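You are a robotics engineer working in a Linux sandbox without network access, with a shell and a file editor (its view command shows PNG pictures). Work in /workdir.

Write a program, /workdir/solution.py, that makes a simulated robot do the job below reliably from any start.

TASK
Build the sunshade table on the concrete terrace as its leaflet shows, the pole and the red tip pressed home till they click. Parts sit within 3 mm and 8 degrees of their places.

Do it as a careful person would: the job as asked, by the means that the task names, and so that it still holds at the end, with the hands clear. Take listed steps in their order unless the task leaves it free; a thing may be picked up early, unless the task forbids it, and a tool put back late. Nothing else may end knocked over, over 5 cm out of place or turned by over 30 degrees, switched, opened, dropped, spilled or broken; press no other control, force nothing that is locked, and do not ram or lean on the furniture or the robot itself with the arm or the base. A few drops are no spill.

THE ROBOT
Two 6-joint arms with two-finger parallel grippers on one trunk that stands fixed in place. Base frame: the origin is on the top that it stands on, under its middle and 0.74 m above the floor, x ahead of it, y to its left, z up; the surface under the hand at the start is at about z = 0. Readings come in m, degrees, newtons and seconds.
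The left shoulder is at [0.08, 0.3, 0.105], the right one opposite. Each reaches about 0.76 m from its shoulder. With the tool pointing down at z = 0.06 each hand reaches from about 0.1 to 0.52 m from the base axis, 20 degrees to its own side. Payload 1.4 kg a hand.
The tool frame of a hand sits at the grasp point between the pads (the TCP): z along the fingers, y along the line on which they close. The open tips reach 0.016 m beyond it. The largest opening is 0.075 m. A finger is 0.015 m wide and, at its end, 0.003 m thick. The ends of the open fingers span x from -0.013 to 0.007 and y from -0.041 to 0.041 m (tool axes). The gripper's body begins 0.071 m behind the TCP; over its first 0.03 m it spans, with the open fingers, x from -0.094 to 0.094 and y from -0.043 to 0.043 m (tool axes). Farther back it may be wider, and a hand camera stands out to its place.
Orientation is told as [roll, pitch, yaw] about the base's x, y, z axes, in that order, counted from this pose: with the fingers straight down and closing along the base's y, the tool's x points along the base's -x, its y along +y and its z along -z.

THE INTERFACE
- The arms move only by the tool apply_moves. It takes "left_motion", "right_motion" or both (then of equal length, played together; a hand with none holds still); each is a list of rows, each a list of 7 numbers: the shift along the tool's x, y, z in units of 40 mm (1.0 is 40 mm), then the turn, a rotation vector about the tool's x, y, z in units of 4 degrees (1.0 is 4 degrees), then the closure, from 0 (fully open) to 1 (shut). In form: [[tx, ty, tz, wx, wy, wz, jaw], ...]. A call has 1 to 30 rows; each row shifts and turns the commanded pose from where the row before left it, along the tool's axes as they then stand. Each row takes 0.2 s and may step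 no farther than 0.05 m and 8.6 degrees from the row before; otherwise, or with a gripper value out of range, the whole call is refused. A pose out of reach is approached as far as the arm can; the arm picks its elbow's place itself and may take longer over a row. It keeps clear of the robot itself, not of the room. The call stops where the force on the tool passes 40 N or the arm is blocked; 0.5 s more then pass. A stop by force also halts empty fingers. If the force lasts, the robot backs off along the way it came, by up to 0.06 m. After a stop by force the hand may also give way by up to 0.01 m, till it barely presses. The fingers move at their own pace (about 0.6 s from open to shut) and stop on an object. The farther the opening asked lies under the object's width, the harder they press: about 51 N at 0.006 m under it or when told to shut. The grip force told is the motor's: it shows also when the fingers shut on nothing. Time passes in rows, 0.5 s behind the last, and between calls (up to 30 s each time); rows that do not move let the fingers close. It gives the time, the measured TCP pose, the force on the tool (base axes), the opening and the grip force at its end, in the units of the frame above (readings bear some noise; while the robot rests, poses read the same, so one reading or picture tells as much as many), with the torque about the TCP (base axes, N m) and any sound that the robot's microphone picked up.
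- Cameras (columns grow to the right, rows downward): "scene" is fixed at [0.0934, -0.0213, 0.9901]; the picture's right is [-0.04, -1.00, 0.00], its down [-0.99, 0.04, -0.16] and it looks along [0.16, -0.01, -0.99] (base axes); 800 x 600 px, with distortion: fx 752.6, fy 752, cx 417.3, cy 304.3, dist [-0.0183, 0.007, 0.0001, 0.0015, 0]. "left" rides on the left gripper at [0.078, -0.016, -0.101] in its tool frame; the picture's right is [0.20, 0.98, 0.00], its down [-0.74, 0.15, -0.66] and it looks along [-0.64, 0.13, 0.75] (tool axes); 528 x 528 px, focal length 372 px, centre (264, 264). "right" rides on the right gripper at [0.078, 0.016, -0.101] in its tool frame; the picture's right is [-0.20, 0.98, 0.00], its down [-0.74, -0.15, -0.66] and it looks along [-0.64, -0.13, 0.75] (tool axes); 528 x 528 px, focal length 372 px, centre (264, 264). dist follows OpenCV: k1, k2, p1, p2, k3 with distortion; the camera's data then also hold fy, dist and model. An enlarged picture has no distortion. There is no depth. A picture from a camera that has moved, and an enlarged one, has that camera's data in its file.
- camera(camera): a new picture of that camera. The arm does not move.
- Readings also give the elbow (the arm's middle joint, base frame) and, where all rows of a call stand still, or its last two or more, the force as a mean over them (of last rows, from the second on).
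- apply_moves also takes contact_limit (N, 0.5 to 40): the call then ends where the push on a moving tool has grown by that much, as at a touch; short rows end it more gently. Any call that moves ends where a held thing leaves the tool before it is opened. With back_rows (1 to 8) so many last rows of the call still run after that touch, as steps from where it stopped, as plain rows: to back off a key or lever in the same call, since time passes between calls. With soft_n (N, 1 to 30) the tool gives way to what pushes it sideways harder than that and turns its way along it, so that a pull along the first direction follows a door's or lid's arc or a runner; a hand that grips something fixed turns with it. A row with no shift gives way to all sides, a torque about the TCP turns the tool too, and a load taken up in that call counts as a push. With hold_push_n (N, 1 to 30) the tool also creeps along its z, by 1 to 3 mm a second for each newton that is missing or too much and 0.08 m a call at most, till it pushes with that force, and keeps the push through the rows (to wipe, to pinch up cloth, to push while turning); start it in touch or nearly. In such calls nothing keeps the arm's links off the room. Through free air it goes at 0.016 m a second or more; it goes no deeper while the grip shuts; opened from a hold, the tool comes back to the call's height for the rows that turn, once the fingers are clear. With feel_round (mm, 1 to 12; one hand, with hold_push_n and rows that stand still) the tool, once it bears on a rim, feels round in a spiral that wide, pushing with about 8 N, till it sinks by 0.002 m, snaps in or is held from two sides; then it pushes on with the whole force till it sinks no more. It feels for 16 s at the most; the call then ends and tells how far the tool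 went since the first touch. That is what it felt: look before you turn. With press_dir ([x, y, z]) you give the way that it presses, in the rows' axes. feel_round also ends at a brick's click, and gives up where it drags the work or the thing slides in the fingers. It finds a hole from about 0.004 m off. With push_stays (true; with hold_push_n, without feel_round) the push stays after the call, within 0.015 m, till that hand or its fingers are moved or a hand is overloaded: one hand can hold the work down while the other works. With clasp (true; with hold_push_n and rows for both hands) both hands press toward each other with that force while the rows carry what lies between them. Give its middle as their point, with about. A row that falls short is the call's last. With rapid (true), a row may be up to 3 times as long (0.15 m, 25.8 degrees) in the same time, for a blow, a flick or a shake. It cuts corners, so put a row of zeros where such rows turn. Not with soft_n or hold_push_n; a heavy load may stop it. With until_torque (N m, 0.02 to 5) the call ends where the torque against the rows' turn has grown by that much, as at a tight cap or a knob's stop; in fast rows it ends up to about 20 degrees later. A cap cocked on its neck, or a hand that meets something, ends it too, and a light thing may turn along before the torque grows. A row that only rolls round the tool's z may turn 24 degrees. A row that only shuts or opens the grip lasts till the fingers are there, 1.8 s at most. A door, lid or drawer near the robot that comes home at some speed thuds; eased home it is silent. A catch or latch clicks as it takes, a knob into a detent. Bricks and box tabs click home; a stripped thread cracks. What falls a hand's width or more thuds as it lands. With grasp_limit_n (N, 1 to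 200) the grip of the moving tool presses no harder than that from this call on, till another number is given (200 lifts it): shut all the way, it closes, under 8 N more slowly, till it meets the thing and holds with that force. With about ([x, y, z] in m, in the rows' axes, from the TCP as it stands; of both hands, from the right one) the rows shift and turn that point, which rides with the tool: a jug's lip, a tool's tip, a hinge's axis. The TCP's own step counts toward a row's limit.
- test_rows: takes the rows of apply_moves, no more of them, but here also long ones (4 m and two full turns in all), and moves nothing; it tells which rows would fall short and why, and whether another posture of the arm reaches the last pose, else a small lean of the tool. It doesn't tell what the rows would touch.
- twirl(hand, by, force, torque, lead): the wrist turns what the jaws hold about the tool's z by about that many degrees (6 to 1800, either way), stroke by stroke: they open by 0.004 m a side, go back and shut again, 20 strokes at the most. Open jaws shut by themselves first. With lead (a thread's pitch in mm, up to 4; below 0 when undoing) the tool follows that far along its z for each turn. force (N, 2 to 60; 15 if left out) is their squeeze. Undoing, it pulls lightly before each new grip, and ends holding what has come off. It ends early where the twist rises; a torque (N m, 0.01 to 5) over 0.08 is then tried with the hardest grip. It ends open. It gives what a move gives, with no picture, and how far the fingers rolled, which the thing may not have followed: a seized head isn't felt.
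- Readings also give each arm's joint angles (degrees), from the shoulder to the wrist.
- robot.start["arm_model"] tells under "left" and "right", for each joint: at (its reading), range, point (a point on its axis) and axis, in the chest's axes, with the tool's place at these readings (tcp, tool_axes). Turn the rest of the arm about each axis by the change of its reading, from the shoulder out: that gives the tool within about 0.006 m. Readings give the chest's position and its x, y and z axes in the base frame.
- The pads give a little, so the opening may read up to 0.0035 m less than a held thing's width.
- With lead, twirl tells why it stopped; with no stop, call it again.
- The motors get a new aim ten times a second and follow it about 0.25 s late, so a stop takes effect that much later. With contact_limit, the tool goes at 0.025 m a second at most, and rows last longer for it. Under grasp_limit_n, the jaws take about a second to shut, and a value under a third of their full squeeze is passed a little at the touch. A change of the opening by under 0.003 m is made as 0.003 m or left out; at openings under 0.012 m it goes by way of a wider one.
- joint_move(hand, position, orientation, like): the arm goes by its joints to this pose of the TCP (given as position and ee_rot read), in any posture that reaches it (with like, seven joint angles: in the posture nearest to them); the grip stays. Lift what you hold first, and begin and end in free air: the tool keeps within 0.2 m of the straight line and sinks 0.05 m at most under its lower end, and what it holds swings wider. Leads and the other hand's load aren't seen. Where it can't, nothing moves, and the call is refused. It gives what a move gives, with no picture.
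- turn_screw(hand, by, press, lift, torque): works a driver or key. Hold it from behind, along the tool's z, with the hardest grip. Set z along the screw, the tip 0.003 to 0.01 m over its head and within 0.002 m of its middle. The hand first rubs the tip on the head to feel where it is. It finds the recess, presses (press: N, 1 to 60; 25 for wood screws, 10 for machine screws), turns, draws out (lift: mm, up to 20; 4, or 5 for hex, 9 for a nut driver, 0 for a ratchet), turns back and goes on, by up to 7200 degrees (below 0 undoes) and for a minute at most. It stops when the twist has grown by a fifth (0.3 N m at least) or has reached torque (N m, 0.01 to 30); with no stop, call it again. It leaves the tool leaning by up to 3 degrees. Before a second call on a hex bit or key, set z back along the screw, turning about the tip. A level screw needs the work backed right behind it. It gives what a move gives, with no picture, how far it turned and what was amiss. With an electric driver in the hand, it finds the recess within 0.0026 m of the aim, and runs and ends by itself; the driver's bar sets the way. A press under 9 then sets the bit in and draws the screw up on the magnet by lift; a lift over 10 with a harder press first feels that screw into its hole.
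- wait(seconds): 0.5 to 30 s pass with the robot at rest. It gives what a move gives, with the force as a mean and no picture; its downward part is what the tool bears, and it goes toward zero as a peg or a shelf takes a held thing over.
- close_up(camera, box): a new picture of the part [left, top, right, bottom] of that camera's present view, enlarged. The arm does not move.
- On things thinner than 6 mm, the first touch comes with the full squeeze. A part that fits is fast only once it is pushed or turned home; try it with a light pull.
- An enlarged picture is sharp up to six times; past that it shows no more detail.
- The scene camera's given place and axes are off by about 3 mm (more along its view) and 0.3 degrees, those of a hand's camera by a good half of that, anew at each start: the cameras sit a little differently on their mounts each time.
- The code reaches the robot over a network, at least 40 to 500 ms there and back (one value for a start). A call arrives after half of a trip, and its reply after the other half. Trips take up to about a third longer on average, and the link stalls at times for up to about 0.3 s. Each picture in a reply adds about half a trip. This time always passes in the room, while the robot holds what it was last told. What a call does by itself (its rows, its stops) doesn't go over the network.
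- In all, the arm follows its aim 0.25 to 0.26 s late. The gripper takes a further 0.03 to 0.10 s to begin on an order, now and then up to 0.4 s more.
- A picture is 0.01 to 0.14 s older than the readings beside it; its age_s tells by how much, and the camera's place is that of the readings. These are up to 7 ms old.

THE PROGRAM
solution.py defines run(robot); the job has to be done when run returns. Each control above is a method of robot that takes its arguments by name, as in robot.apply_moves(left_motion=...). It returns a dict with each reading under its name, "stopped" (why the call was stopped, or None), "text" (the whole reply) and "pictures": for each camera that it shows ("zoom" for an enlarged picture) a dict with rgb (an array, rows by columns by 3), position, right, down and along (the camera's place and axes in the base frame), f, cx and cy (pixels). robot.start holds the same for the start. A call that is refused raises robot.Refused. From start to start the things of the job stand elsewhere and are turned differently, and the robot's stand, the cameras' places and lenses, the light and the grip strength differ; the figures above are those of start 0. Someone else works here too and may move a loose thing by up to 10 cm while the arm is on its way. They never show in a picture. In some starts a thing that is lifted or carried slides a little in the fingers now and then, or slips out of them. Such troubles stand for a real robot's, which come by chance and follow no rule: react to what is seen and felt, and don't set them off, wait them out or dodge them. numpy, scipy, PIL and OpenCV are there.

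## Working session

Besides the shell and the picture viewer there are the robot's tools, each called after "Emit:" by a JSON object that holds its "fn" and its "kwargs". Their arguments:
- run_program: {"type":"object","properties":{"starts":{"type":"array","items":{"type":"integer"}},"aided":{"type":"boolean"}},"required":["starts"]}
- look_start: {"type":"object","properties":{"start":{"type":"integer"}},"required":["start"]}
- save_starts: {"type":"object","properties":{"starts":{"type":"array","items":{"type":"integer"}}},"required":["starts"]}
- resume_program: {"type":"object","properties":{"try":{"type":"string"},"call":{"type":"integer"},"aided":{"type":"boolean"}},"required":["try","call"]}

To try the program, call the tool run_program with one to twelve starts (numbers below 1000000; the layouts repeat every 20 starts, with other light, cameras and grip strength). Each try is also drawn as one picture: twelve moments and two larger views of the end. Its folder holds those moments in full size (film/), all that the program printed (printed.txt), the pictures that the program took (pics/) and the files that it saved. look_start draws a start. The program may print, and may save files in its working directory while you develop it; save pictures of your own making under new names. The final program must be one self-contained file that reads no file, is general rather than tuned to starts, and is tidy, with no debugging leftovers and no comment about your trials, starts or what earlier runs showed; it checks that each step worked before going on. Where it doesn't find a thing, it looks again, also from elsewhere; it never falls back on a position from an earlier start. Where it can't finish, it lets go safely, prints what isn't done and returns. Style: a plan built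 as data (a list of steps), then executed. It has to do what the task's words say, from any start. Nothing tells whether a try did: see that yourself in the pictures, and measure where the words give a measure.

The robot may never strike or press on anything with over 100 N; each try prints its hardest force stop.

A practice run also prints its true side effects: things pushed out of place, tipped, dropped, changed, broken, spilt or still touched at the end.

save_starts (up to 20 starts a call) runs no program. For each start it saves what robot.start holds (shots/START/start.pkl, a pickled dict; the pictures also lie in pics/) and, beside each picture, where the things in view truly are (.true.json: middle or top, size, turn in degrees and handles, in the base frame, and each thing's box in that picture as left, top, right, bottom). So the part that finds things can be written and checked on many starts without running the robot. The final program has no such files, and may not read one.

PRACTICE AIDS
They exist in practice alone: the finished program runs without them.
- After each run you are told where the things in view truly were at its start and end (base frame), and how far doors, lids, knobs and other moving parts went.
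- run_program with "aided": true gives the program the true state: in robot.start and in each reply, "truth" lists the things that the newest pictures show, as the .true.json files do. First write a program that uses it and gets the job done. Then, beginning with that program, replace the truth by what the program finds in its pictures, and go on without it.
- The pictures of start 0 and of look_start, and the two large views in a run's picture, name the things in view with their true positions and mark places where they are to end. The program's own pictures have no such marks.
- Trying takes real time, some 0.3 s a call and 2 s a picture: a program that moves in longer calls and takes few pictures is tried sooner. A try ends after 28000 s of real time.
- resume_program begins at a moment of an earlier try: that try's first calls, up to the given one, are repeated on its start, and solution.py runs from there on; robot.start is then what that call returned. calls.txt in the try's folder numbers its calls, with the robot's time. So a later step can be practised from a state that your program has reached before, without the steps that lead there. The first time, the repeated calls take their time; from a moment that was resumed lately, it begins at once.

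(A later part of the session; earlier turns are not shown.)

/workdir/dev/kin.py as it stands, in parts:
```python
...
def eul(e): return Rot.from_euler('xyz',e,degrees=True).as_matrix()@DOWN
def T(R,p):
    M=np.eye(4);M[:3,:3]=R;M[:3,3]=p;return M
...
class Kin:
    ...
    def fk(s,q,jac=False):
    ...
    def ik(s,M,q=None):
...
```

```bash
cd /workdir; cat dev/vis.py; cat solution.py | tail -80
```

```text
import numpy as np, cv2
from kin import *
def inv(M): return T(M[:3,:3].T,-M[:3,:3].T@M[:3,3])
def app(M,P): return P@M[:3,:3].T+M[:3,3]
def ortho(R):
    u,_,v=np.linalg.svd(R); return u@v
class View:
    def __init__(s,pic):
        rgb=np.asarray(pic['rgb']); s.f,s.cx,s.cy=pic['f'],pic['cx']-.5,pic['cy']-.5
        if pic.get('dist') is not None:
            K=np.array([[s.f,0,s.cx],[0,pic['fy'],s.cy],[0,0,1]]); N=K.copy();N[1,1]=s.f
            rgb=cv2.undistort(rgb,K,np.array(pic['dist']),None,N)
        s.rgb=rgb; s.h,s.w=rgb.shape[:2]
        s.pose=T(ortho(np.c_[pic['right'],pic['down'],pic['along']]),pic['position'])
        s.log=cv2.GaussianBlur(np.log(rgb.astype('f4')+20),(0,0),0.7)
    def pix(s,Q):
        z=np.maximum(Q[...,2:],1e-3)
        return Q[...,:2]/z*s.f+[s.cx,s.cy]
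    def sample(s,uv,img=None):
        uv=uv.astype('f4')
        return cv2.remap(s.log if img is None else img,uv[...,0],uv[...,1],cv2.INTER_LINEAR,borderMode=cv2.BORDER_REPLICATE)
def line(a,b,step,kind=0):
    a=np.array(a,float);b=np.array(b,float);L=np.linalg.norm(b-a);n=max(2,int(L/step))
    t=(np.arange(n)+.5)/n
    return np.c_[a+t[:,None]*(b-a),np.tile((b-a)/L,(n,1)),np.full(n,kind)]
def ring(c,r,n,kind=0):
    a=(np.arange(n)+.5)*2*np.pi/n
    return np.c_[c[0]+r*np.cos(a),c[1]+r*np.sin(a),np.full(n,c[2]),-np.sin(a),np.cos(a),0*a,np.full(n,kind)]
def terrace(eye):
    z=.024;C=[(.055,.07),(-.055,.07),(-.055,-.07),(.055,-.07)];E=[]
    for i in range(4): E.append(line((*C[i],z),(*C[(i+1)%4],z),.004))
    G=[line((x,-.067,z),(x,.067,z),.004,1) for x in(-.04,-.02,0,.02,.04)]+[line((-.052,y,z),(.052,y,z),.004,1) for y in(-.05,-.03,-.01,.01,.03,.05)]
    G=np.vstack(G)
    for y,r in((-.048,.0137),(0,.0058),(.048,.0137)):
        G=G[np.hypot(G[:,0],G[:,1]-y)>r+.003]; E.append(ring((0,y,z),r,24 if y else 10))
    return np.vstack(E+[G])
def board(eye):
    z=.006;C=[(.13,.3),(-.11,.3),(-.11,-.3),(.13,-.3)]
    return np.vstack([line((*C[i],z),(*C[(i+1)%4],z),.01) for i in range(4)])
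def normals(v,M,E):
    Q=app(M,E[:,:3]); uv=v.pix(Q); t=v.pix(Q+1e-4*E[:,3:6]@M[:3,:3].T)-uv
    t/=np.linalg.norm(t,axis=1,keepdims=True)+1e-12
    ok=(Q[:,2]>.02)&(uv[:,0]>3)&(uv[:,0]<v.w-4)&(uv[:,1]>3)&(uv[:,1]<v.h-4)
    return uv,np.c_[t[:,1],-t[:,0]],ok
def response(v,uv,n,kind,L):
    o=np.arange(-L-2,L+2.01,.5); t=np.c_[-n[:,1],n[:,0]]
    p=sum(v.sample(uv[:,None]+o[None,:,None]*n[:,None]+k*t[:,None]) for k in(-1.5,0,1.5))/3
    st=np.linalg.norm(p[:,6:-2]-p[:,2:-6],axis=2)
    g=p.mean(2); ln=np.minimum(g[:,:-8],g[:,8:])-g[:,4:-4]; ln2=(g[:,:-8]+g[:,8:])/2-g[:,4:-4]
    R=np.where(kind[:,None]==1,np.where(ln>0,ln2*6,0),st)
    return o[4:-4],R
def match(v,M,E,L):
    uv,n,ok=normals(v,M,E); E=E[ok];uv=uv[ok];n=n[ok]
    o,R=response(v,uv,n,E[:,6],L)
    pk=np.zeros_like(R,bool); pk[:,1:-1]=(R[:,1:-1]>=R[:,:-2])&(R[:,1:-1]>R[:,2:])
    S=np.where(pk,np.tanh(R/.25)*np.exp(-.5*(o/(.6*L))**2),0)
    j=np.clip(S.argmax(1),1,len(o)-2);i=np.arange(len(j))
    a,b,c=R[i,j-1],R[i,j],R[i,j+1]
    d=o[j]+.25*np.clip((a-c)/np.minimum(a-2*b+c,-1e-6),-1,1)
    w=np.where(pk[i,j]&(b>.05),np.tanh(b/.2),0)
    return E[:,:3],uv+d[:,None]*n,n,w
def fields(v):
    if not hasattr(v,'F'):
        im=cv2.GaussianBlur(v.log,(0,0),.8); gx=cv2.Sobel(im,-1,1,0)/8;gy=cv2.Sobel(im,-1,0,1)/8
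        F=[]
        for k in range(8):
            a=k*np.pi/8;c,s=np.cos(a),np.sin(a)
            al=np.linalg.norm(gx*c+gy*s,axis=2);ac=np.linalg.norm(gy*c-gx*s,axis=2)
            F.append(cv2.GaussianBlur(cv2.dilate(np.tanh(np.maximum(al-1.5*ac,0).astype('f4')/.02),np.ones((2,2))),(0,0),1.2))
        F=np.array(F); v.F=F-F.mean(0)*.5
    return v.F
def coarse(v,Ms,E):
    F=fields(v);out=[]
    for M in Ms:
        uv,n,ok=normals(v,M,E)
        k=np.round(np.arctan2(n[ok,1],n[ok,0])/(np.pi/8)).astype(int)%8; u=np.round(uv[ok]).astype(int)
        out.append(F[k,u[:,1],u[:,0]].sum())
    return np.array(out)
def shift_search(v,M,E,R):
    F=np.pad(fields(v),((0,0),(R,R),(R,R)))
    uv,n,ok=normals(v,M,E)
    k=np.round(np.arctan2(n[ok,1],n[ok,0])/(np.pi/8)).astype(int)%8; u=np.round(uv[ok]).astype(int)
    S=np.zeros((2*R+1,2*R+1),'f4')
    for kk,(x,y) in zip(k,u): S+=F[kk,y:y+2*R+1,x:x+2*R+1]
    y,x=np.unravel_index(S.argmax(),S.shape)
    return S[y,x],uv[ok].mean(0),np.array([x-R,y-R])
def twist(x): return T(rv(x[3:]),x[:3])
def refine(v,M,model,sig,Ls=(5,3,2,2)):
    x=np.zeros(6)
    for L in Ls:
        Mx=M@twist(x); E=model(inv(Mx)[:3,3])
        P,uv,n,w=match(v,Mx,E,L)
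        f=lambda x:((v.pix(app(M@twist(x),P))-uv)*n).sum(1)
        for it in range(4):
            r=f(x);J=np.array([(f(x+1e-6*e)-r)/1e-6 for e in np.eye(6)]).T
            W=w/(1+(r/(.2*L))**2)**2/.5**2
            H=J.T@(J*W[:,None])+np.diag(1/sig**2)
            x=x-np.linalg.solve(H,J.T@(W*r)+x/sig**2)
    r=f(x)
    return M@twist(x),H,((abs(r)<.6)&(w>0)).sum(),len(r),np.sqrt((W*r*r).sum()/W.sum())
def turn_to(v,a,b):
    a=np.r_[a-[v.cx,v.cy],v.f];b=np.r_[b-[v.cx,v.cy],v.f];a/=np.linalg.norm(a);b/=np.linalg.norm(b)
    return T(rv(np.cross(a,b)),[0,0,0])
def draw(v,M,E,im=None,col=(0,255,0),k=2):
    if im is None: im=cv2.resize(v.rgb[...,::-1],None,fx=k,fy=k,interpolation=cv2.INTER_CUBIC)
    uv,n,ok=normals(v,M,E)
    for p in uv[ok]: cv2.circle(im,tuple(np.round(((p+.5)*k-.5)*16).astype(int)),16,col,-1,cv2.LINE_AA,4)
    return im
from scipy.spatial.transform import Rotation as Rot
DOWN=np.diag([-1.,1,-1])
def rv(v): return Rot.from_rotvec(v).as_matrix()
def lg(R): return Rot.from_matrix(R).as_rotvec()
def eul(e): return Rot.from_euler('xyz',e,degrees=True).as_matrix()@DOWN
def T(R,p):
    M=np.eye(4);M[:3,:3]=R;M[:3,3]=p;return M
def rod(a,t):
    K=np.array([[0,-a[2],a[1]],[a[2],0,-a[0]],[-a[1],a[0],0]])
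    return np.eye(3)+np.sin(t)*K+(1-np.cos(t))*K@K
class Kin:
    def __init__(s,start,hand):
        m=start['arm_model'][hand]; c=np.array(start['chest position'])
        k=[0,1,3,4,5,6]
        s.q0=np.radians(np.array(m['at'])[k]); s.lim=np.radians(np.array(m['range'])[k])
        s.p=np.array(m['point'])[k]+c; s.a=np.array(m['axis'])[k]; s.a/=np.linalg.norm(s.a,axis=1)[:,None]
        R=np.array(m['tool_axes']).T; u,_,v=np.linalg.svd(R)
        s.T0=T(u@v,np.array(m['tcp'])+c)
    def fk(s,q,jac=False):
        R=np.eye(3);t=np.zeros(3);A=[];P=[]
        for i in range(6):
            A.append(R@s.a[i]);P.append(R@s.p[i]+t)
            r=rod(s.a[i],q[i]-s.q0[i]); t=t+R@(s.p[i]-r@s.p[i]); R=R@r
        M=T(R,t)@s.T0
        if not jac: return M
        A=np.array(A);P=np.array(P)
        return M,np.vstack([np.cross(A,M[:3,3]-P).T,A.T]),P
    def ik(s,M,q=None):
        q=s.q0.copy() if q is None else q.copy()
        for it in range(60):
            F,J,_=s.fk(q,True)
            e=np.r_[M[:3,3]-F[:3,3],0.2*lg(M[:3,:3]@F[:3,:3].T)]
            if np.linalg.norm(e)<1e-5: return q,True
            J[3:]*=0.2
            d=np.linalg.solve(J.T@J+1e-5*np.eye(6),J.T@e)
            q=q+d*min(1,0.4/np.abs(d).max())
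        return q,False
    def margin(s,q): return np.degrees(np.minimum(q-s.lim[:,0],s.lim[:,1]-q).min())
def tool(az,tilt,side=0,roll=0):
    return Rot.from_euler('ZYX',[az,-tilt,side],degrees=True).as_matrix()@DOWN@rv([0,0,np.radians(roll)])
import time,pickle
def pose(r,h): return T(eul(r[h+'_ee_rot']),r[h+'_position'])
def rows_between(A,B,jaw,step=0.03,turn=6,n=None):
    d=np.linalg.norm(B[:3,3]-A[:3,3]); w=lg(A[:3,:3].T@B[:3,:3])
    n=n or max(1,int(np.ceil(max(d/step,np.degrees(np.linalg.norm(w))/turn))))
    out=[];R=A[:3,:3]
    for i in range(n):
        out.append([float(x) for x in np.r_[R.T@(B[:3,3]-A[:3,3])/n/0.04,np.degrees(w)/n/4,jaw]]); R=R@rv(w/n)
    return out
def run(robot):
    cmd={h:pose(robot.start,h) for h in('left','right')}
    log=[]
    def go(h,B,jaw=0,**k):
        rows=rows_between(cmd[h],B,jaw)
        for i in range(0,len(rows),30):
            r=robot.apply_moves(**{h+'_motion':rows[i:i+30]},**k)
            if r['stopped']: print(r['stopped'])
        cmd[h]=B
        return r


    ter=np.array([t['centre'] for t in robot.start['truth'] if t['name']=='concrete terrace'][0])
    for h,s in(('left',1),('right',-1)):
        go(h,T(tool(0,15),[0.397,s*0.295,0.19]));go(h,T(tool(0,20),[0.36,s*0.33,0.2]))
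    for h,s in(('left',1),('right',-1)):
        K=Kin(robot.start,h)
        go(h,T(tool(-s*45,25),ter+[0,0,0.18]))
        q0=K.ik(cmd[h])[0]
        seq=np.r_[np.arange(0,2,.25),np.arange(2,-2,-.25),np.arange(-2,0.3,.25)]
        for js in([0,2,4],[1,3,5]):
            for a in seq:
                q=q0.copy();q[js]+=np.radians(a)
                r=go(h,K.fk(q)); log.append(dict(k='stair',h=h,js=js,qc=q,r=r))
        go(h,T(tool(-s*45,15),ter+[0.02,0,0.06]),1)
        for z in np.r_[np.arange(0.04,-0.03,-0.003),np.arange(-0.03,0.04,0.005)]:
            r=go(h,T(tool(-s*45,15),ter+[0.02,0,z]),1)
            log.append(dict(k='press',h=h,qc=K.ik(cmd[h])[0],cmd=cmd[h],r=r,pic=robot.camera(camera=h)['pictures'][h]))
            if r['stopped']: print(r['text'])
        go(h,T(tool(-s*45,25),ter+[0,0,0.18]));go(h,T(tool(0,20),[0.36,s*0.33,0.2]))
    pickle.dump((robot.start,log),open('g.pkl','wb'))
```

```bash
cd /workdir; cat > dev/t8.py <<'E'
import pickle,sys,numpy as np
sys.path.insert(0,'dev')
from kin import *
np.set_printoptions(precision=2,suppress=True,linewidth=200)
for s in (12,21):
    st,log=pickle.load(open(f'runs/007_start{s}/g.pkl','rb'))
    for h in('left','right'):
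        K=Kin(st,h)
        print('==',s,h)
        L=[e for e in log if e['h']==h and e['k']=='stair']
        for js in([0,2,4],[1,3,5]):
            LL=[e for e in L if e['js']==js]
            qc=np.degrees([e['qc'] for e in LL]); 
            qm=np.array([np.degrees(K.ik(T(eul(e['r'][h+'_ee_rot']),e['r'][h+'_position']),e['qc'])[0]) for e in LL])
            for j in js:
                print(j,(qm-qc)[:,j])
st,log=pickle.load(open(f'runs/007_start12/g.pkl','rb'))
h='left';K=Kin(st,h)
for e in log:
    if e['h']==h and e['k']=='press':
        r=e['r'];M=T(eul(r[h+'_ee_rot']),r[h+'_position'])
        print(e['cmd'][:3,3]*1e3,M[:3,3]*1e3,np.array(r[h+'_wrist_force']),np.degrees(K.ik(M,e['qc'])[0]-e['qc']))
E
python3 dev/t8.py
```

```text
== 12 left
0 [-0.43 -0.27 -0.28 -0.3  -0.48 -0.28 -0.18 -0.3  -0.36 -0.2  -0.13  0.07  0.11  0.28  0.2   0.33  0.33  0.28  0.24  0.08  0.09  0.15  0.19  0.25  0.03 -0.12 -0.16 -0.37 -0.61 -0.34 -0.33 -0.46 -0.41
 -0.37]
2 [ 0.7   0.38  1.39  0.77  0.68  0.75  0.05 -0.26 -1.21 -0.84 -0.98 -0.53 -0.01  0.2   0.55  0.01  0.05 -1.02 -0.72 -0.16  0.41  0.2   0.71  0.52  0.94  0.04  0.97  0.46 -0.29  0.21 -0.37  0.91  0.03
 -0.29]
4 [-0.2  -0.17 -0.38 -0.41 -0.68 -0.35 -0.35 -0.33 -0.43 -0.14  0.07  0.    0.2   0.5   0.23  0.38  0.49  0.48  0.36  0.27  0.2   0.24  0.35  0.48  0.2   0.04 -0.26 -0.41 -0.69 -0.15 -0.32 -0.44 -0.48
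 -0.35]
1 [ 0.1  -0.25 -0.42 -0.2  -0.31  0.31  0.29 -0.04 -0.28  0.24  0.41  0.68  0.91  0.57  0.6   0.95  0.79  0.89  1.02  1.07  1.27  1.26  1.24  1.28  0.99  0.83  0.53  0.27 -0.09 -0.25 -0.45 -0.66 -0.92
 -0.77]
3 [ 0.29 -0.49 -0.54 -0.01 -0.05  0.47  0.23 -0.17 -0.2   0.56  0.66  0.86  0.51 -0.16  0.11  0.45  0.43  0.52  0.58  0.69  0.64  0.88  0.62  0.98  0.62  0.47  0.13  0.01 -0.21 -0.08 -0.26 -0.38 -0.62
 -0.42]
5 [-0.07 -0.39 -0.28 -0.39 -0.45 -0.43 -0.33 -0.39 -0.33 -0.2   0.07  0.12  0.32  0.47  0.73  0.35  0.53  0.62  0.43  0.65  0.79  0.55  0.69  0.38  0.56  0.32  0.07 -0.19 -0.07 -0.05 -0.06 -0.23 -0.15
 -0.1 ]
== 12 right
0 [-0.21 -0.21 -0.06 -0.08 -0.06 -0.01  0.07 -0.12 -0.08  0.08  0.3   0.35  0.46  0.29  0.42  0.2   0.34  0.26  0.06  0.28  0.15  0.29  0.36  0.14  0.15 -0.04 -0.23 -0.31 -0.2  -0.25 -0.08 -0.12  0.01
 -0.19]
2 [ 0.73  0.47  0.28  0.06  0.01 -0.02 -0.15 -0.23 -0.07  0.18  0.46  0.53  0.83  1.03  0.85  0.47  0.6   0.51  0.24  0.58  0.77  0.79  0.62  0.89  0.77  0.49  0.23  0.05 -0.21 -0.33 -0.31 -0.23  0.04
 -0.13]
4 [-0.4  -0.45 -0.29 -0.13 -0.26 -0.17 -0.09 -0.3  -0.12 -0.    0.26  0.26  0.43  0.33  0.58  0.31  0.55  0.5   0.17  0.53  0.23  0.46  0.64  0.3   0.49  0.28  0.01 -0.25 -0.12 -0.37 -0.04 -0.25 -0.14
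 -0.4 ]
1 [-0.28 -0.56 -0.56 -0.59 -0.77 -0.9  -0.98 -0.81 -0.54 -0.3  -0.07  0.21  0.45  0.55  0.55  0.62  0.34  0.36  0.62  0.74  0.82  0.7   0.36  0.49  0.63  0.27 -0.   -0.25 -0.53 -0.58 -0.78 -0.52 -0.66
 -0.61]
3 [-0.13 -0.41 -0.46 -0.47 -0.72 -0.89 -0.91 -0.91 -0.58 -0.35 -0.11  0.17  0.35  0.45  0.44  0.6   0.1  -0.05  0.22  0.31  0.54  0.48  0.44  0.46  0.51  0.05 -0.2  -0.45 -0.73 -0.52 -0.71 -0.59 -0.65
 -0.41]
5 [-0.03 -0.09 -0.26 -0.22 -0.36 -0.32 -0.17 -0.27 -0.27 -0.05  0.28  0.27  0.05  0.16  0.24  0.2   0.07  0.1   0.39  0.38  0.28  0.28  0.3   0.25  0.19 -0.11 -0.08 -0.41 -0.12 -0.31 -0.13  0.03 -0.24
 -0.27]
== 21 left
0 [-0.28 -0.28 -0.34 -0.25 -0.36 -0.38 -0.49 -0.31 -0.42 -0.2  -0.08 -0.    0.22  0.14  0.21  0.13  0.04  0.09 -0.01  0.04  0.09  0.09  0.07  0.15  0.02 -0.11 -0.25 -0.41 -0.48 -0.46 -0.35 -0.29 -0.29
 -0.37]
2 [ 1.28  0.12 -0.14 -0.3  -0.53 -0.74 -0.73 -0.85 -0.51 -0.21  0.09  0.16 -0.08  0.17  0.45  0.56  0.93  0.32  0.05  0.16 -0.01 -0.   -0.21  0.09  0.23 -0.11 -0.21 -0.34 -0.18  0.22  0.08 -0.05 -0.25
 -0.15]
4 [-0.31 -0.42 -0.64 -0.61 -0.86 -0.71 -0.86 -0.63 -0.82 -0.63 -0.47 -0.16  0.09 -0.01  0.26  0.21  0.15  0.11 -0.01  0.18  0.08  0.19  0.11  0.27 -0.07 -0.2  -0.44 -0.5  -0.75 -0.65 -0.48 -0.42 -0.38
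 -0.59]
1 [-0.12 -0.31 -0.48 -0.66 -0.81 -0.71 -0.18 -0.42 -0.55 -0.29 -0.11  0.2   0.34  0.62  0.91  1.12  0.49  0.76  0.89  1.05  0.83  0.5   0.66  0.99  1.03  0.54  0.3   0.17 -0.21 -0.34 -0.64 -0.38 -0.15
 -0.33]
3 [-0.05 -0.18 -0.1  -0.24 -0.44 -0.25  0.31 -0.13 -0.2   0.09  0.15  0.5   0.11  0.34  0.59  0.85  0.23  0.52  0.79  0.92  0.62  0.22  0.49  0.77  0.69  0.21  0.18  0.06 -0.11 -0.22 -0.51  0.07  0.1
 -0.08]
5 [-0.04 -0.35 -0.25 -0.27 -0.3  -0.4  -0.53 -0.61 -0.55 -0.12  0.02  0.09  0.18  0.16  0.18  0.23  0.38  0.37  0.34  0.3   0.38  0.24  0.36  0.33  0.38  0.18 -0.1  -0.11 -0.22 -0.36 -0.41 -0.54 -0.63
 -0.53]
== 21 right
0 [-0.26 -0.26 -0.31 -0.36 -0.3  -0.32 -0.52 -0.36 -0.33 -0.08  0.02  0.14  0.16  0.33  0.55  0.32  0.5   0.34  0.36  0.25  0.39  0.18  0.39  0.43  0.27  0.14 -0.   -0.22 -0.27 -0.34 -0.29 -0.21 -0.16
 -0.17]
2 [ 0.66  0.4   0.14 -0.07 -0.31 -0.56 -0.32 -0.66 -0.39 -0.11  0.14  0.2   0.07  0.07  0.22  0.22  0.41  0.28  0.43  0.35  0.25  0.28  0.12  0.22 -0.19 -0.14 -0.43 -0.63 -0.5  -0.23 -0.43 -0.43 -0.51
 -0.73]
4 [-0.1  -0.27 -0.42 -0.51 -0.26 -0.5  -0.81 -0.49 -0.37 -0.12  0.11  0.25  0.13  0.33  0.56  0.36  0.48  0.37  0.41  0.34  0.58  0.15  0.43  0.67  0.42  0.18 -0.06 -0.29 -0.44 -0.6  -0.5  -0.43 -0.34
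 -0.32]
1 [-0.01 -0.12 -0.38 -0.64 -0.   -0.27 -0.43 -0.42 -0.6  -0.24 -0.12  0.23  0.46  0.48  0.64  0.86  1.05  0.76  0.93  0.87  0.78  0.81  0.91  1.01  1.15  0.84  0.6   0.34  0.05 -0.16 -0.39 -0.64 -0.43
 -0.33]
3 [ 0.09  0.16 -0.2  -0.44  0.13 -0.13 -0.29 -0.25 -0.48 -0.11  0.06  0.43  0.53  0.19  0.26  0.33  0.65  0.34  0.59  0.68  0.58  0.46  0.72  0.84  0.84  0.53  0.25 -0.02 -0.05 -0.08 -0.35 -0.59 -0.39
 -0.46]
5 [-0.   -0.04 -0.09 -0.26 -0.24 -0.53 -0.61 -0.65 -0.08  0.13  0.17  0.39  0.52  0.39  0.53  0.51  0.48  0.56  0.55  0.48  0.49  0.57  0.4   0.38  0.3   0.12 -0.12 -0.07 -0.24 -0.17 -0.21 -0.18 -0.37
 -0.42]
[350. -80.  55.] [346.6 -81.4  60.2] [-1.1  0.3 -0.4] [ 0.5  -0.33 -0.61  0.89  0.39  0.68]
[350. -80.  52.] [347.1 -80.8  56.4] [-0.1 -0.2 -0.3] [ 0.4  -0.28 -0.52  0.84  0.33  0.49]
[350. -80.  49.] [348.1 -81.6  53.9] [ 0.5 -1.5  0.7] [ 0.38 -0.3  -0.58  0.62  0.36  0.46]
[350. -80.  46.] [348.4 -81.4  51. ] [-0.4 -0.4  0.9] [ 0.33 -0.17 -0.83  0.84  0.34  0.41]
[350. -80.  43.] [348.6 -80.7  46.8] [ 0.6 -0.2  0.3] [ 0.26 -0.19 -0.53  0.66  0.3   0.34]
[350. -80.  40.] [348.9 -80.7  45.5] [ 0.6 -1.5  4.7] [ 0.23 -0.16 -0.97  1.07  0.3   0.32]
[350. -80.  37.] [349.  -80.6  45.5] [-0.2 -1.5  4.7] [ 0.19 -0.59 -0.87  1.09  0.23  0.27]
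[350. -80.  34.] [349.  -80.5  45.5] [ 1.1 -1.2  5. ] [ 0.16 -0.93 -0.96  1.3   0.15  0.23]
[350. -80.  31.] [348.9 -80.5  45.1] [-0.2 -1.5  6.5] [ 0.18 -1.12 -1.21  1.65  0.19  0.34]
[350. -80.  28.] [348.9 -80.5  45.1] [ 0.4 -0.8  6.9] [ 0.15 -1.32 -1.53  2.06  0.1   0.31]
[350. -80.  25.] [348.9 -80.5  45. ] [ 0.8 -0.6  7.2] [ 0.15 -1.52 -1.85  2.47  0.11  0.31]
[350. -80.  22.] [348.3 -80.8  44.7] [-0.7 -0.7  9.1] [ 0.23 -1.63 -2.27  3.01  0.13  0.38]
[350. -80.  19.] [348.5 -80.7  44.6] [ 0.   0.6 10.2] [ 0.22 -1.95 -2.36  3.22  0.16  0.36]
[350. -80.  16.] [348.3 -80.8  44.5] [ 0.  -0.1 11.2] [ 0.21 -2.19 -2.59  3.58  0.07  0.35]
[350. -80.  13.] [348.3 -80.7  44.4] [ 0.2  0.2 11.5] [ 0.22 -2.56 -2.6   3.76  0.1   0.35]
[350. -80.  10.] [348.1 -80.7  44.2] [-1.4  1.2 12.7] [ 0.22 -3.19 -2.11  3.49  0.05  0.34]
[350. -80.   7.] [348.3 -80.7  44.2] [-1.   1.  14.4] [ 0.21 -3.4  -2.44  3.92  0.06  0.32]
[350. -80.   4.] [348.2 -80.8  44. ] [-2.1  0.4 13.9] [ 0.23 -3.75 -2.45  4.09  0.1   0.34]
[350. -80.   1.] [348.2 -80.8  43.9] [-1.1  1.5 15.5] [ 0.24 -4.   -2.68  4.47  0.11  0.34]
[350. -80.  -2.] [348.3 -80.6  43.8] [-2.1  1.8 16. ] [ 0.2  -4.53 -2.4   4.41  0.07  0.38]
[350. -80.  -5.] [348.2 -80.8  43.7] [-2.2  0.7 16.5] [ 0.22 -4.65 -2.85  4.99  0.08  0.4 ]
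[350. -80.  -8.] [348.4 -80.7  43.3] [-2.   2.5 17.8] [ 0.19 -4.79 -3.21  5.48  0.07  0.38]
[350. -80. -11.] [348.4 -80.7  43. ] [-3.   3.3 18.2] [ 0.17 -5.19 -3.11  5.58 -0.01  0.34]
[350. -80. -14.] [348.4 -80.7  43.1] [-3.3  1.9 20.3] [ 0.18 -5.59 -3.12  5.78  0.02  0.35]
[350. -80. -15.] [348.4 -80.8  42.9] [-3.   3.3 19.8] [ 0.19 -5.63 -3.24  5.94  0.02  0.35]
[350. -80. -10.] [348.4 -80.7  43.2] [-2.7  2.1 17.6] [ 0.18 -5.37 -2.61  5.05  0.02  0.35]
[350. -80.  -5.] [348.4 -80.7  43.4] [-2.   3.3 16.5] [ 0.18 -5.1  -1.96  4.14  0.02  0.35]
[350. -80.   0.] [348.5 -80.6  43.7] [-2.3  2.1 14.4] [ 0.17 -4.98 -1.1   3.05  0.03  0.33]
[350. -80.   5.] [348.6 -80.3  44. ] [-3.1  3.9 11.4] [ 0.09 -4.71 -0.5   2.26 -0.1   0.26]
[350. -80.  10.] [348.5 -80.5  44.3] [-4.1  4.2  8.3] [ 0.11 -4.37 -0.01  1.54 -0.11  0.29]
[350. -80.  15.] [348.5 -80.6  44.5] [-3.5  3.2  8. ] [ 0.14 -3.81  0.09  1.19 -0.04  0.33]
[350. -80.  20.] [348.8 -80.6  44.4] [-3.1  3.   6.6] [ 0.09 -3.14  0.05  0.95 -0.11  0.3 ]
[350. -80.  25.] [349.  -80.7  44.6] [-2.6  2.4  4.7] [ 0.09 -2.34 -0.27  0.98 -0.11  0.22]
[350. -80.  30.] [348.9 -80.7  44.9] [-2.1  2.8  2.9] [ 0.1  -2.24  0.64 -0.02 -0.11  0.23]
[350. -80.  35.] [349.1 -80.8  45.4] [-1.8  2.5  1. ] [ 0.1  -1.49  0.3   0.06 -0.08  0.24]
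[350. -80.  40.] [349.2 -80.5  46.6] [-1.9  2.2  0. ] [ 0.06 -1.36  0.94 -0.6  -0.1   0.21]
[350. -80.  45.] [348.7 -80.6  48.7] [-0.8  1.3 -0.1] [ 0.09 -0.91  0.78 -0.5  -0.14  0.26]
[350. -80.  50.] [348.9 -80.4  51.4] [-1.4  2.  -0.5] [ 0.09 -0.65  0.84 -0.61 -0.07  0.26]
[350. -80.  55.] [348.7 -79.8  55.3] [-1.1  0.7 -0.5] [ 0.05 -0.59  0.97 -0.6  -0.11  0.23]
```

```bash
cd /workdir; python3 - <<'E'
import cv2,numpy as np,pickle
a=cv2.imread('start0/pics/000_scene.png');b=cv2.imread('start0/pics/000_left.png');c=cv2.imread('start0/pics/000_right.png')
bc=cv2.resize(np.vstack([b,c]),(300,600),interpolation=cv2.INTER_AREA)
cv2.imwrite('view/a.png',np.hstack([a,bc]))
st=pickle.load(open('shots/0/start.pkl','rb'))
for k,v in st.items():
    if k not in('pictures','text'): print(k,v)
print({k:v for k,v in st['pictures']['left'].items() if k!='rgb'})
for s in (0,20,1,21,2,22):
    st=pickle.load(open(f'shots/{s}/start.pkl','rb'));print(s,np.round(st['pictures']['scene']['position'],2))
E
cat shots/0/pics/*scene*.true.json | head -c 3000
```

```text
stopped None
t 0.0
left_position [0.3967, 0.2953, 0.1263]
left_ee_rot [-0.5, 0.3, 0.1]
left_wrist_force [-1.0, -0.7, -0.7]
left_ft_torque [-0.01, 0.03, 0.0]
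left_grip_width 0.0751
left_grasp_force 0.0
left_joint angles [0.5, 24.8, 0.0, 73.9, 81.5, 89.5, 0.6]
left_elbow [0.191, 0.299, 0.345]
right_position [0.3991, -0.2956, 0.1271]
right_ee_rot [0.4, 1.2, -0.1]
right_wrist_force [-0.8, -0.6, 0.3]
right_ft_torque [0.02, 0.0, 0.01]
right_grip_width 0.0751
right_grasp_force 0.1
right_joint angles [0.5, 26.3, 0.0, 71.8, 83.1, 89.6, 0.6]
right_elbow [0.197, -0.2988, 0.3422]
chest position [-0.0001, 0.0, 0.1051]
chest axes [[1.0, 0.0, 0.0], [0.0, 1.0, 0.0], [0.0, 0.0, 1.0]]
arm_model {'left': {'at': [0.47, 24.84, 0.0, 73.95, 81.53, 89.48, 0.56], 'range': [[-148.0, 173.0], [-88.0, 118.0], [0.0, 0.0], [2.0, 175.0], [-88.0, 88.0], [2.0, 178.0], [-118.0, 118.0]], 'point': [[0.06, 0.3, -0.0409], [0.08, 0.2998, 0.0], [0.08, 0.2998, 0.0], [0.1909, 0.2989, 0.2396], [0.4422, 0.2968, 0.2615], [0.4813, 0.2965, 0.1873], [0.4416, 0.2965, 0.1522]], 'axis': [[0.0, 0.0, -1.0], [0.0082, 1.0, 0.0], [0.0, 0.0, 0.0], [0.0082, 1.0, 0.0], [0.0082, 1.0, 0.0], [1.0, -0.0082, -0.0056], [0.0056, 0.0091, 0.9999]], 'slides': [False, False, False, False, False, False, False], 'tcp': [0.3968, 0.2953, 0.0214], 'tool_axes': [[-1.0, -0.0015, 0.0056], [-0.0015, 1.0, -0.0091], [-0.0056, -0.0091, -0.9999]]}, 'right': {'at': [0.47, 26.31, 0.0, 71.82, 83.1, 89.61, 0.57], 'range': [[-148.0, 173.0], [-88.0, 118.0], [0.0, 0.0], [2.0, 175.0], [-88.0, 88.0], [2.0, 178.0], [-118.0, 118.0]], 'point': [[0.06, -0.3, -0.0409], [0.08, -0.2998, 0.0], [0.08, -0.2998, 0.0], [0.197, -0.2989, 0.2367], [0.448, -0.2968, 0.2614], [0.4859, -0.2965, 0.1866], [0.4457, -0.2966, 0.1522]], 'axis': [[0.0, 0.0, 1.0], [-0.0082, 1.0, 0.0], [0.0, 0.0, 0.0], [-0.0082, 1.0, 0.0], [-0.0082, 1.0, 0.0], [-0.9997, -0.0082, 0.0215], [-0.0215, 0.0067, -0.9997]], 'slides': [False, False, False, False, False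, False, False], 'tcp': [0.3989, -0.2956, 0.0221], 'tool_axes': [[-0.9998, 0.0018, 0.0215], [0.0019, 1.0, 0.0067], [-0.0215, 0.0067, -0.9997]]}}
{'position': array([0.3202, 0.2798, 0.2279]), 'right': array([-0.2054,  0.9787, -0.008 ]), 'down': array([0.7414, 0.1609, 0.6514]), 'along': array([ 0.6388,  0.1279, -0.7586]), 'f': 371.5, 'cx': 264.0, 'cy': 264.0, 'age_s': 0.121}
0 [ 0.09 -0.02  0.99]
20 [-0.32  0.83  0.75]
1 [0.03 0.06 1.01]
21 [-0.01  0.04  1.01]
2 [-0.24 -0.62  1.16]
22 [-0.22 -0.54  0.77]
{"time_s": 0.0, "things": [{"name": "toy stool", "centre": [0.247, -0.026, 0.025], "size": [0.028, 0.028, 0.037], "yaw": -84.0, "tilt": 0, "foot_top_z": [0.006, 0.043], "box": [404, 301, 426, 325]}, {"name": "toy stool", "centre": [0.327, -0.31, 0.013], "size": [0.028, 0.028, 0.037], "yaw": -153.0, "tilt": 86, "foot_top_z": [-0.004, 0.03], "box": [609, 236, 642, 258]}, {"name": "short paper sleeve", "centre": [0.241, 0.05, 0.021], "size": [0.016, 0.016, 0.03], "yaw": 106.0, "tilt": 0, "foot_top_z": [0.006, 0.036], "box": [349, 313, 364, 328]}, {"name": "round table top", "centre": [0.38, 0.17, 0.015], "size": [0.056, 0.056, 0.008], "yaw": -90.0, "tilt": 0, "foot_top_z": [0.011, 0.019], "box": [243, 201, 286, 243]}, {"name": "long paper sleeve", "centre": [0.256, 0.115, 0.031], "size": [0.016, 0.016, 0.05], "yaw": 121.0, "tilt": 0, "foot_top_z": [0.006, 0.056], "box": [296, 301, 314, 319]}, {"name": "large canopy", "centre": [0.38, -0.147, 0.027], "size": [0.124, 0.126, 0.042], "yaw": -90.0, "tilt": 0, "foot_top_z": [0.006, 0.048], "box": [454, 169, 547, 260]}, {"name": "small canopy", "centre": [0.241, -0.289, 0.018], "size": [0.066, 0.067, 0.028], "yaw": 42.0, "tilt": 7, "foot_top_z": [-0.001, 0.037], "box": [588, 287, 637, 337]}, {"name": "bamboo pole", "centre": [0.385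, 0.262, 0.084], "size": [0.008, 0.008, 0.147], "yaw": 90.0, "tilt": 0, "foot_top_z": [0.01, 0.157], "box": [157, 185, 198, 223]}, {"name": "sunshade tip", "centre": [0.241, 0.262, 0.013], "size": [0.014, 0.014, 0.021], "yaw": 106.0, "tilt": 90, "foot_top_z": [0.006, 0.02], "box": [187, 321, 204, 334]}, {"name": "tower staircase", "centre": [0.275, -0.5, 0.035], "size": [0.032, 0.056, 0.07], "yaw": -90.0, "tilt": 0, "foot_top_z": [0.0, 0.07], "box": [760, 281, 772, 292]}, {"name": "water chute", "centre": [0.438, -0.567, 0.048], "size": [0.14, 0.036, 0.084], "yaw": -90.0, "tilt": 0, "foot_top_z": [0.006, 0.09], "box": [775, 126, 841, 172]}, {"name": "wooden parts holder", "centre": [0.41, -0.575, 0.044], "size": [0.2, 0.105, 0.088], "yaw": -90.0, "tilt": 0, "foot_top_z": [0.0, 0.088], "box": [781, 137, 841, 220]}, {"name": "beaded lane line", "centre": [0.375, -0.575, 0.023], "size": [0.188, 0.012, 0.03], "yaw": -90.0, "tilt": 0, "foot_top_z": [0.008, 0.038], "box": [792, 196, 841, 207]}, {"name": "sunshade work board", "centre": [0.34, 0.02, 0.012], "size": [0.6, 0.24, 0.024], "yaw": -90.0, "tilt": 0, "foot_top_z": [0.0, 0.024], "box": [153, 155, 605, 347]}, {"name": "concrete terrace", "centre": [0.33, 0.02, 0.015], "size": [0.14, 0.11, 0.018], "yaw": -90.0, "tilt": 0, "foot_top_z": [0.006, 0.024], "box": [324, 210, 433, 298]}, {"name": "sunshade table leaflet", "centre": [0.586, 0.017, 0.133], "size": [0.42, 0.193, 0.265], "yaw": -92.0, "tilt": 0, "foot_top_z": [0.0, 0.265], "box": [182, -14, 549, 143]}]}
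```

View /workdir/view/a.png

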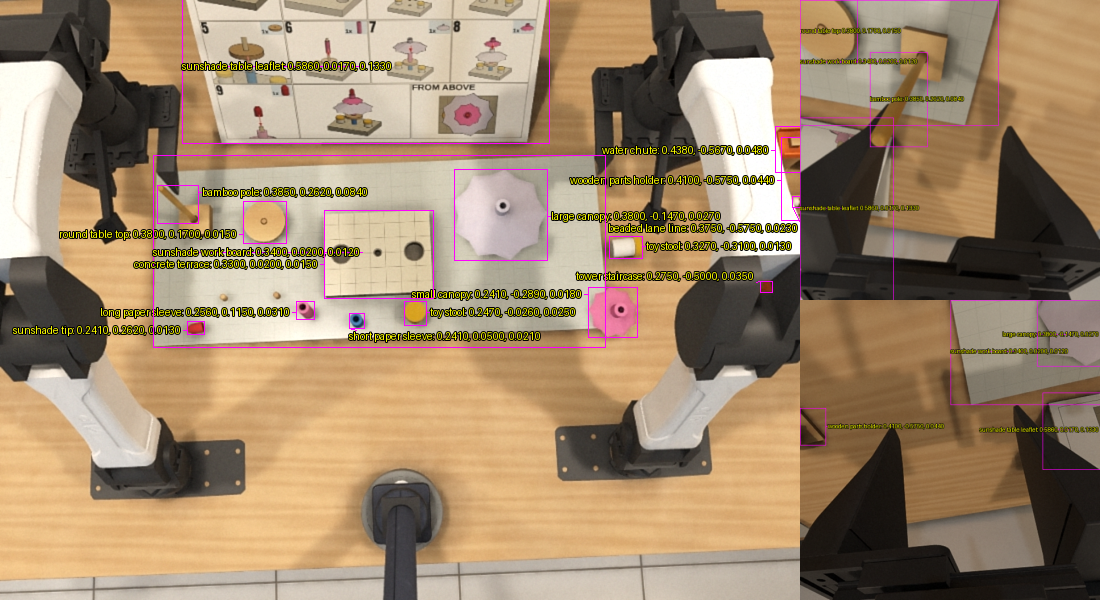

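```bash
cd /workdir; cat > dev/t8.py <<'E'
import pickle,sys,numpy as np
sys.path.insert(0,'dev')
from kin import *
import matplotlib; matplotlib.use('Agg'); import matplotlib.pyplot as plt
np.set_printoptions(precision=2,suppress=True,linewidth=200)
fig,ax=plt.subplots(4,6,figsize=(18,11))
row=0
for s in (12,21):
    st,log=pickle.load(open(f'runs/007_start{s}/g.pkl','rb'))
    for h in('left','right'):
        K=Kin(st,h)
        L=[e for e in log if e['h']==h and e['k']=='stair']
        E=[]
        for js in([0,2,4],[1,3,5]):
            LL=[e for e in L if e['js']==js]
            qc=np.degrees([e['qc'] for e in LL]); 
            qm=np.array([np.array(e['r'][h+'_joint angles'])[[0,1,3,4,5,6]] for e in LL])
            qi=np.array([np.degrees(K.ik(T(eul(e['r'][h+'_ee_rot']),e['r'][h+'_position']),e['qc'])[0]) for e in LL])
            E+=[(K.fk(np.radians(q))[:3,3]-e['r'][h+'_position'])*1e3 for q,e in zip(qm,LL)]
            for j in js:
                ax[row,j].plot(qc[:,j],qm[:,j],'.-');ax[row,j].plot(qc[:,j],qi[:,j],'.-');ax[row,j].plot(qc[:,j],qc[:,j],'k')
        print(s,h,qc[0],np.mean(E,0),np.std(E,0))
        row+=1
        P=[e for e in log if e['h']==h and e['k']=='press'][8:25]
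        tq=[];dq=[]
        for e in P:
            r=e['r'];q=np.radians(np.array(r[h+'_joint angles'])[[0,1,3,4,5,6]]);M,J,_=K.fk(q,True)
            tq.append(J.T@np.r_[r[h+'_wrist_force'],r[h+'_ft_torque']]);dq.append(q-e['qc'])
        tq=np.array(tq);dq=np.array(dq)
        print(' Kp',[round(np.polyfit(dq[:,j],tq[:,j],1)[0],1) for j in range(6)],tq[-1],np.degrees(dq[-1]))
plt.tight_layout();plt.savefig('view/a.png',dpi=70)
E
python3 dev/t8.py
```

```text
Traceback (most recent call last):
  File "/workdir/dev/t8.py", line 4, in <module>
    import matplotlib; matplotlib.use('Agg'); import matplotlib.pyplot as plt
    ^^^^^^^^^^^^^^^^^
ModuleNotFoundError: No module named 'matplotlib'
```

```bash
cd /workdir; cat > dev/plot.py <<'E'
import numpy as np,cv2
COL=[(200,60,0),(0,120,255),(0,0,0),(0,160,0),(0,0,220),(160,0,160)]
def panel(curves,w=260,h=220,title=''):
    im=np.full((h,w,3),255,'u1');A=np.vstack([np.c_[c[0],c[1]] for c in curves]);lo=A.min(0);hi=A.max(0)+1e-9
    for k,(x,y) in enumerate(curves):
        p=((np.c_[x,y]-lo)/(hi-lo)*[w-20,-(h-30)]+[10,h-10]).astype(int)
        cv2.polylines(im,[p],False,COL[k%6],1,cv2.LINE_AA)
        for q in p: cv2.circle(im,tuple(map(int,q)),1,COL[k%6],-1)
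    cv2.putText(im,f'{title} y {lo[1]:.3g}..{hi[1]:.3g}',(2,12),0,.38,(0,0,0));cv2.rectangle(im,(0,0),(w-1,h-1),(180,180,180))
    return im
def grid(ims,n):
    h=max(i.shape[0] for i in ims);w=max(i.shape[1] for i in ims)
    ims=[np.pad(i,((0,h-i.shape[0]),(0,w-i.shape[1]),(0,0))) for i in ims]
    ims=ims+[ims[0]*0]*(-len(ims)%n)
    return np.vstack([np.hstack(ims[i:i+n]) for i in range(0,len(ims),n)])
E
cat > dev/t8.py <<'E'
import pickle,sys,numpy as np
sys.path.insert(0,'dev')
from kin import *
from plot import *
np.set_printoptions(precision=2,suppress=True,linewidth=200)
ims=[]
for s in (12,21):
    st,log=pickle.load(open(f'runs/007_start{s}/g.pkl','rb'))
    for h in('left','right'):
        K=Kin(st,h)
        L=[e for e in log if e['h']==h and e['k']=='stair']
        E=[];row={}
        for js in([0,2,4],[1,3,5]):
            LL=[e for e in L if e['js']==js]
            qc=np.degrees([e['qc'] for e in LL]); 
            qm=np.array([np.array(e['r'][h+'_joint angles'])[[0,1,3,4,5,6]] for e in LL])
            qi=np.array([np.degrees(K.ik(T(eul(e['r'][h+'_ee_rot']),e['r'][h+'_position']),e['qc'])[0]) for e in LL])
            E+=[(K.fk(np.radians(q))[:3,3]-e['r'][h+'_position'])*1e3 for q,e in zip(qm,LL)]
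            for j in js:
                row[j]=panel([(qc[:,j],qm[:,j]),(qc[:,j],qi[:,j]),(qc[:,j],qc[:,j])],title=str(j),w=230,h=210)
        ims+=[row[j] for j in range(6)]
        print(s,h,qc[0],np.mean(E,0),np.std(E,0))
        P=[e for e in log if e['h']==h and e['k']=='press'][8:25]
        tq=[];dq=[]
        for e in P:
            r=e['r'];q=np.radians(np.array(r[h+'_joint angles'])[[0,1,3,4,5,6]]);M,J,_=K.fk(q,True)
            tq.append(J.T@np.r_[r[h+'_wrist_force'],r[h+'_ft_torque']]);dq.append(q-e['qc'])
        tq=np.array(tq);dq=np.array(dq)
        print(' Kp',[round(np.polyfit(dq[:,j],tq[:,j],1)[0],1) for j in range(6)],tq[-1],np.degrees(dq[-1]))
cv2.imwrite('view/a.png',grid(ims,6))
E
python3 dev/t8.py
```

```text
12 left [55.26 37.98 37.75 79.61 94.31  9.31] [ 0.04 -0.18 -0.09] [0.25 0.23 0.26]
 Kp [np.float64(20.9), np.float64(70.0), np.float64(74.0), np.float64(12.2), np.float64(42.2), np.float64(12.6)] [ 0.2  -8.59 -4.26  0.64 -0.06 -0.02] [ 0.15 -5.65 -3.17  5.9   0.03  0.31]
12 right [38.64  4.97 84.25 65.92 87.32 -5.77] [ 0.01 -0.11  0.09] [0.2  0.22 0.26]
 Kp [np.float64(-5429.3), np.float64(78.9), np.float64(73.9), np.float64(13.3), np.float64(-69.1), np.float64(-3.1)] [ 0.15 -8.12 -3.91  1.49 -0.07  0.06] [ 0.21 -5.77 -3.47  7.    0.11  0.15]
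21 left [51.13 24.1  59.9  71.13 92.59  5.55] [-0.22  0.02  0.12] [0.27 0.22 0.25]
 Kp [np.float64(404723.9), np.float64(71.8), np.float64(83.8), np.float64(10.3), np.float64(-1300748.7), np.float64(83265.5)] [ 0.02 -8.86 -4.67  0.6   0.01 -0.03] [ 0.12 -5.93 -2.8   5.7   0.15  0.15]
21 right [44.98 12.6  75.36 67.04 89.99 -0.01] [-0.16 -0.06  0.06] [0.2  0.19 0.29]
 Kp [np.float64(-114.5), np.float64(69.2), np.float64(88.4), np.float64(9.9), np.float64(18.2), np.float64(10.5)] [ 0.2  -9.18 -4.89  0.99 -0.07  0.02] [ 0.26 -6.2  -3.72  7.11  0.34  0.39]
```

View /workdir/view/a.png

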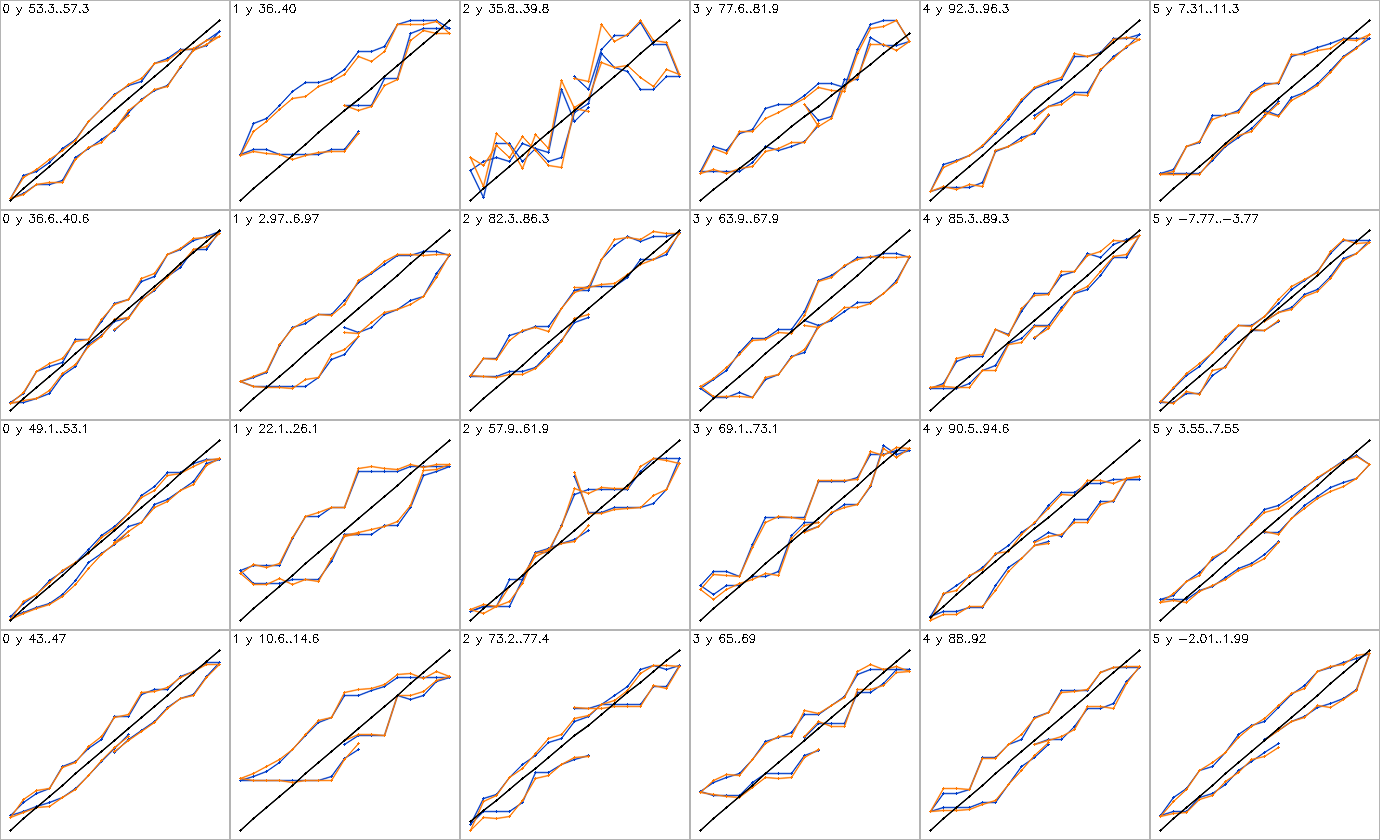

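```bash
cd /workdir; cat dev/t3.py; echo ------; cat dev/t6.py; ls runs/003_start12/pics | head -50
```

```text
import sys;sys.path.insert(0,'dev')
from vis import *
import pickle,time
np.set_printoptions(precision=1,suppress=True,linewidth=200)
for f in sys.argv[1:]:
    d=pickle.load(open(f+'/cal.pkl','rb'));W=T(np.eye(3),[d['ter'][0],d['ter'][1],0]);out=[];ims=[]
    for i,l in enumerate(d['log']):
        t0=time.time()
        v=View(l['pic']);M=inv(v.pose)@W;E=terrace(None);best=None
        for rz in(-4,-2,0,2,4):
          for dz in(-.008,0,.008):
            M1=M@twist([0,0,dz,0,0,np.radians(rz)])
            s,c,sh=shift_search(v,M1,E,50)
            if best is None or s>best[0]: best=(s,turn_to(v,c,c+sh)@M1)
        M2,H,n,N,rms=refine(v,best[1],terrace,np.array([.01,.01,.01,.05,.05,.05]),(5,4,3,2,2))
        M2,H,n,N,rms=refine(v,M2,lambda e:np.vstack([terrace(e),board(e)]),np.array([.01,.01,.01,.05,.05,.05]),(3,2,2))
        C=W@inv(M2)
        h=l['h'];TR=T(eul(l['r'][h+'_ee_rot']),l['r'][h+'_position']);TT=C@inv(v.pose)@TR
        if i%4==0: print(i,h,n,N,'%.2f'%rms,'dp',(TT[:3,3]-TR[:3,3])*1e3,'dr',np.degrees(lg(TT[:3,:3]@TR[:3,:3].T)),'dr tool',np.degrees(lg(TR[:3,:3].T@TT[:3,:3])),l['r'][h+'_joint angles'])
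        out.append(dict(h=h,cam=C,read=v.pose,H=H,n=n,N=N,rms=rms,r=l['r'],cmd=l['cmd'],M=M2))
        if i in(0,5,40,50): ims.append(draw(v,M2,np.vstack([E,board(0)]))[:500])
    pickle.dump((d['start'],out),open(f+'/fit.pkl','wb'))
cv2.imwrite('view/a.png',np.vstack([np.hstack(ims[:2]),np.hstack(ims[2:])]))
------
import sys;sys.path.insert(0,'dev')
from t4 import *
for f in sys.argv[1:]:
    st,out=pickle.load(open(f+'/fit.pkl','rb'))
    for h in('left','right'):
        K=Kin(st,h);D=[o for o in out if o['h']==h]
        X=inv(K.T0)@View(st['pictures'][h]).pose
        X=inv(T(eul(st[h+'_ee_rot']),st[h+'_position']))@View(st['pictures'][h]).pose
        prev=None
        for o in D:
            o['q']=K.ik(o['read']@inv(X))[0]; o['g']=grav(K,o['q'])
            o['dir']=np.sign(o['q']-prev) if prev is not None else np.zeros(6); prev=o['q']
        D=[o for o in D if o['n']>.7*o['N']]
        print(f,h,len(D))
        def res(x,use):
            R=[]
            for o in D:
                dq=x[:6]+(x[12:18]*o['g'] if 'g' in use else 0)+(x[18:24]*o['dir'] if 'b' in use else 0)+(x[60:66]*(o['q']-K.q0) if 's' in use else 0)
                Tt=twist(np.r_[x[66:69],x[69:72]*('r' in use)])@chain(K,o['q'],dq,x[24:60].reshape(6,6) if 'k' in use else None)@twist(x[6:12])
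                Tm=o['cam']@inv(X)
                R.append(np.r_[(Tm[:3,3]-Tt[:3,3])*1e3,np.degrees(lg(Tm[:3,:3]@Tt[:3,:3].T))*3])
            return np.array(R)
        sig=np.r_[[.05]*6,[.002]*3,[.004]*3,[.003]*12,np.tile([.002]*3+[.005]*3,6),[.02]*6,[.02]*6]
        for use in('','r','b','gb','gbr','gbs','gbk'):
            s=least_squares(lambda x:np.r_[res(x,use).ravel()/.3,x/sig],np.zeros(72),x_scale=sig,max_nfev=5)
            r=res(s.x,use);x=s.x
            print('  %-4s'%use,'rms',r.std(0)/[1,1,1,3,3,3],'off',np.degrees(x[:6]),'cam',x[6:9]*1e3,np.degrees(x[9:12]),'base',x[66:69]*1e3,np.degrees(x[69:]))
            if use=='gb': 
                print('        g',np.degrees(x[12:18]),'b',np.degrees(x[18:24]),'err at start',(twist(np.r_[x[66:69],0,0,0])@chain(K,K.q0,x[:6]+x[12:18]*grav(K,K.q0))-K.T0)[:3,3]*1e3)
000_left.json
000_left.png
000_right.json
000_right.png
000_scene.json
000_scene.png
001_zoom.json
001_zoom.png
002_zoom.json
002_zoom.png
003_zoom.json
003_zoom.png
004_zoom.json
004_zoom.png
005_zoom.json
005_zoom.png
006_zoom.json
006_zoom.png
007_zoom.json
007_zoom.png
008_zoom.json
008_zoom.png
009_zoom.json
009_zoom.png
010_zoom.json
010_zoom.png
011_zoom.json
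011_zoom.png
013_zoom.json
013_zoom.png
014_zoom.json
014_zoom.png
015_zoom.json
015_zoom.png
016_zoom.json
016_zoom.png
017_zoom.json
017_zoom.png
018_zoom.json
018_zoom.png
```

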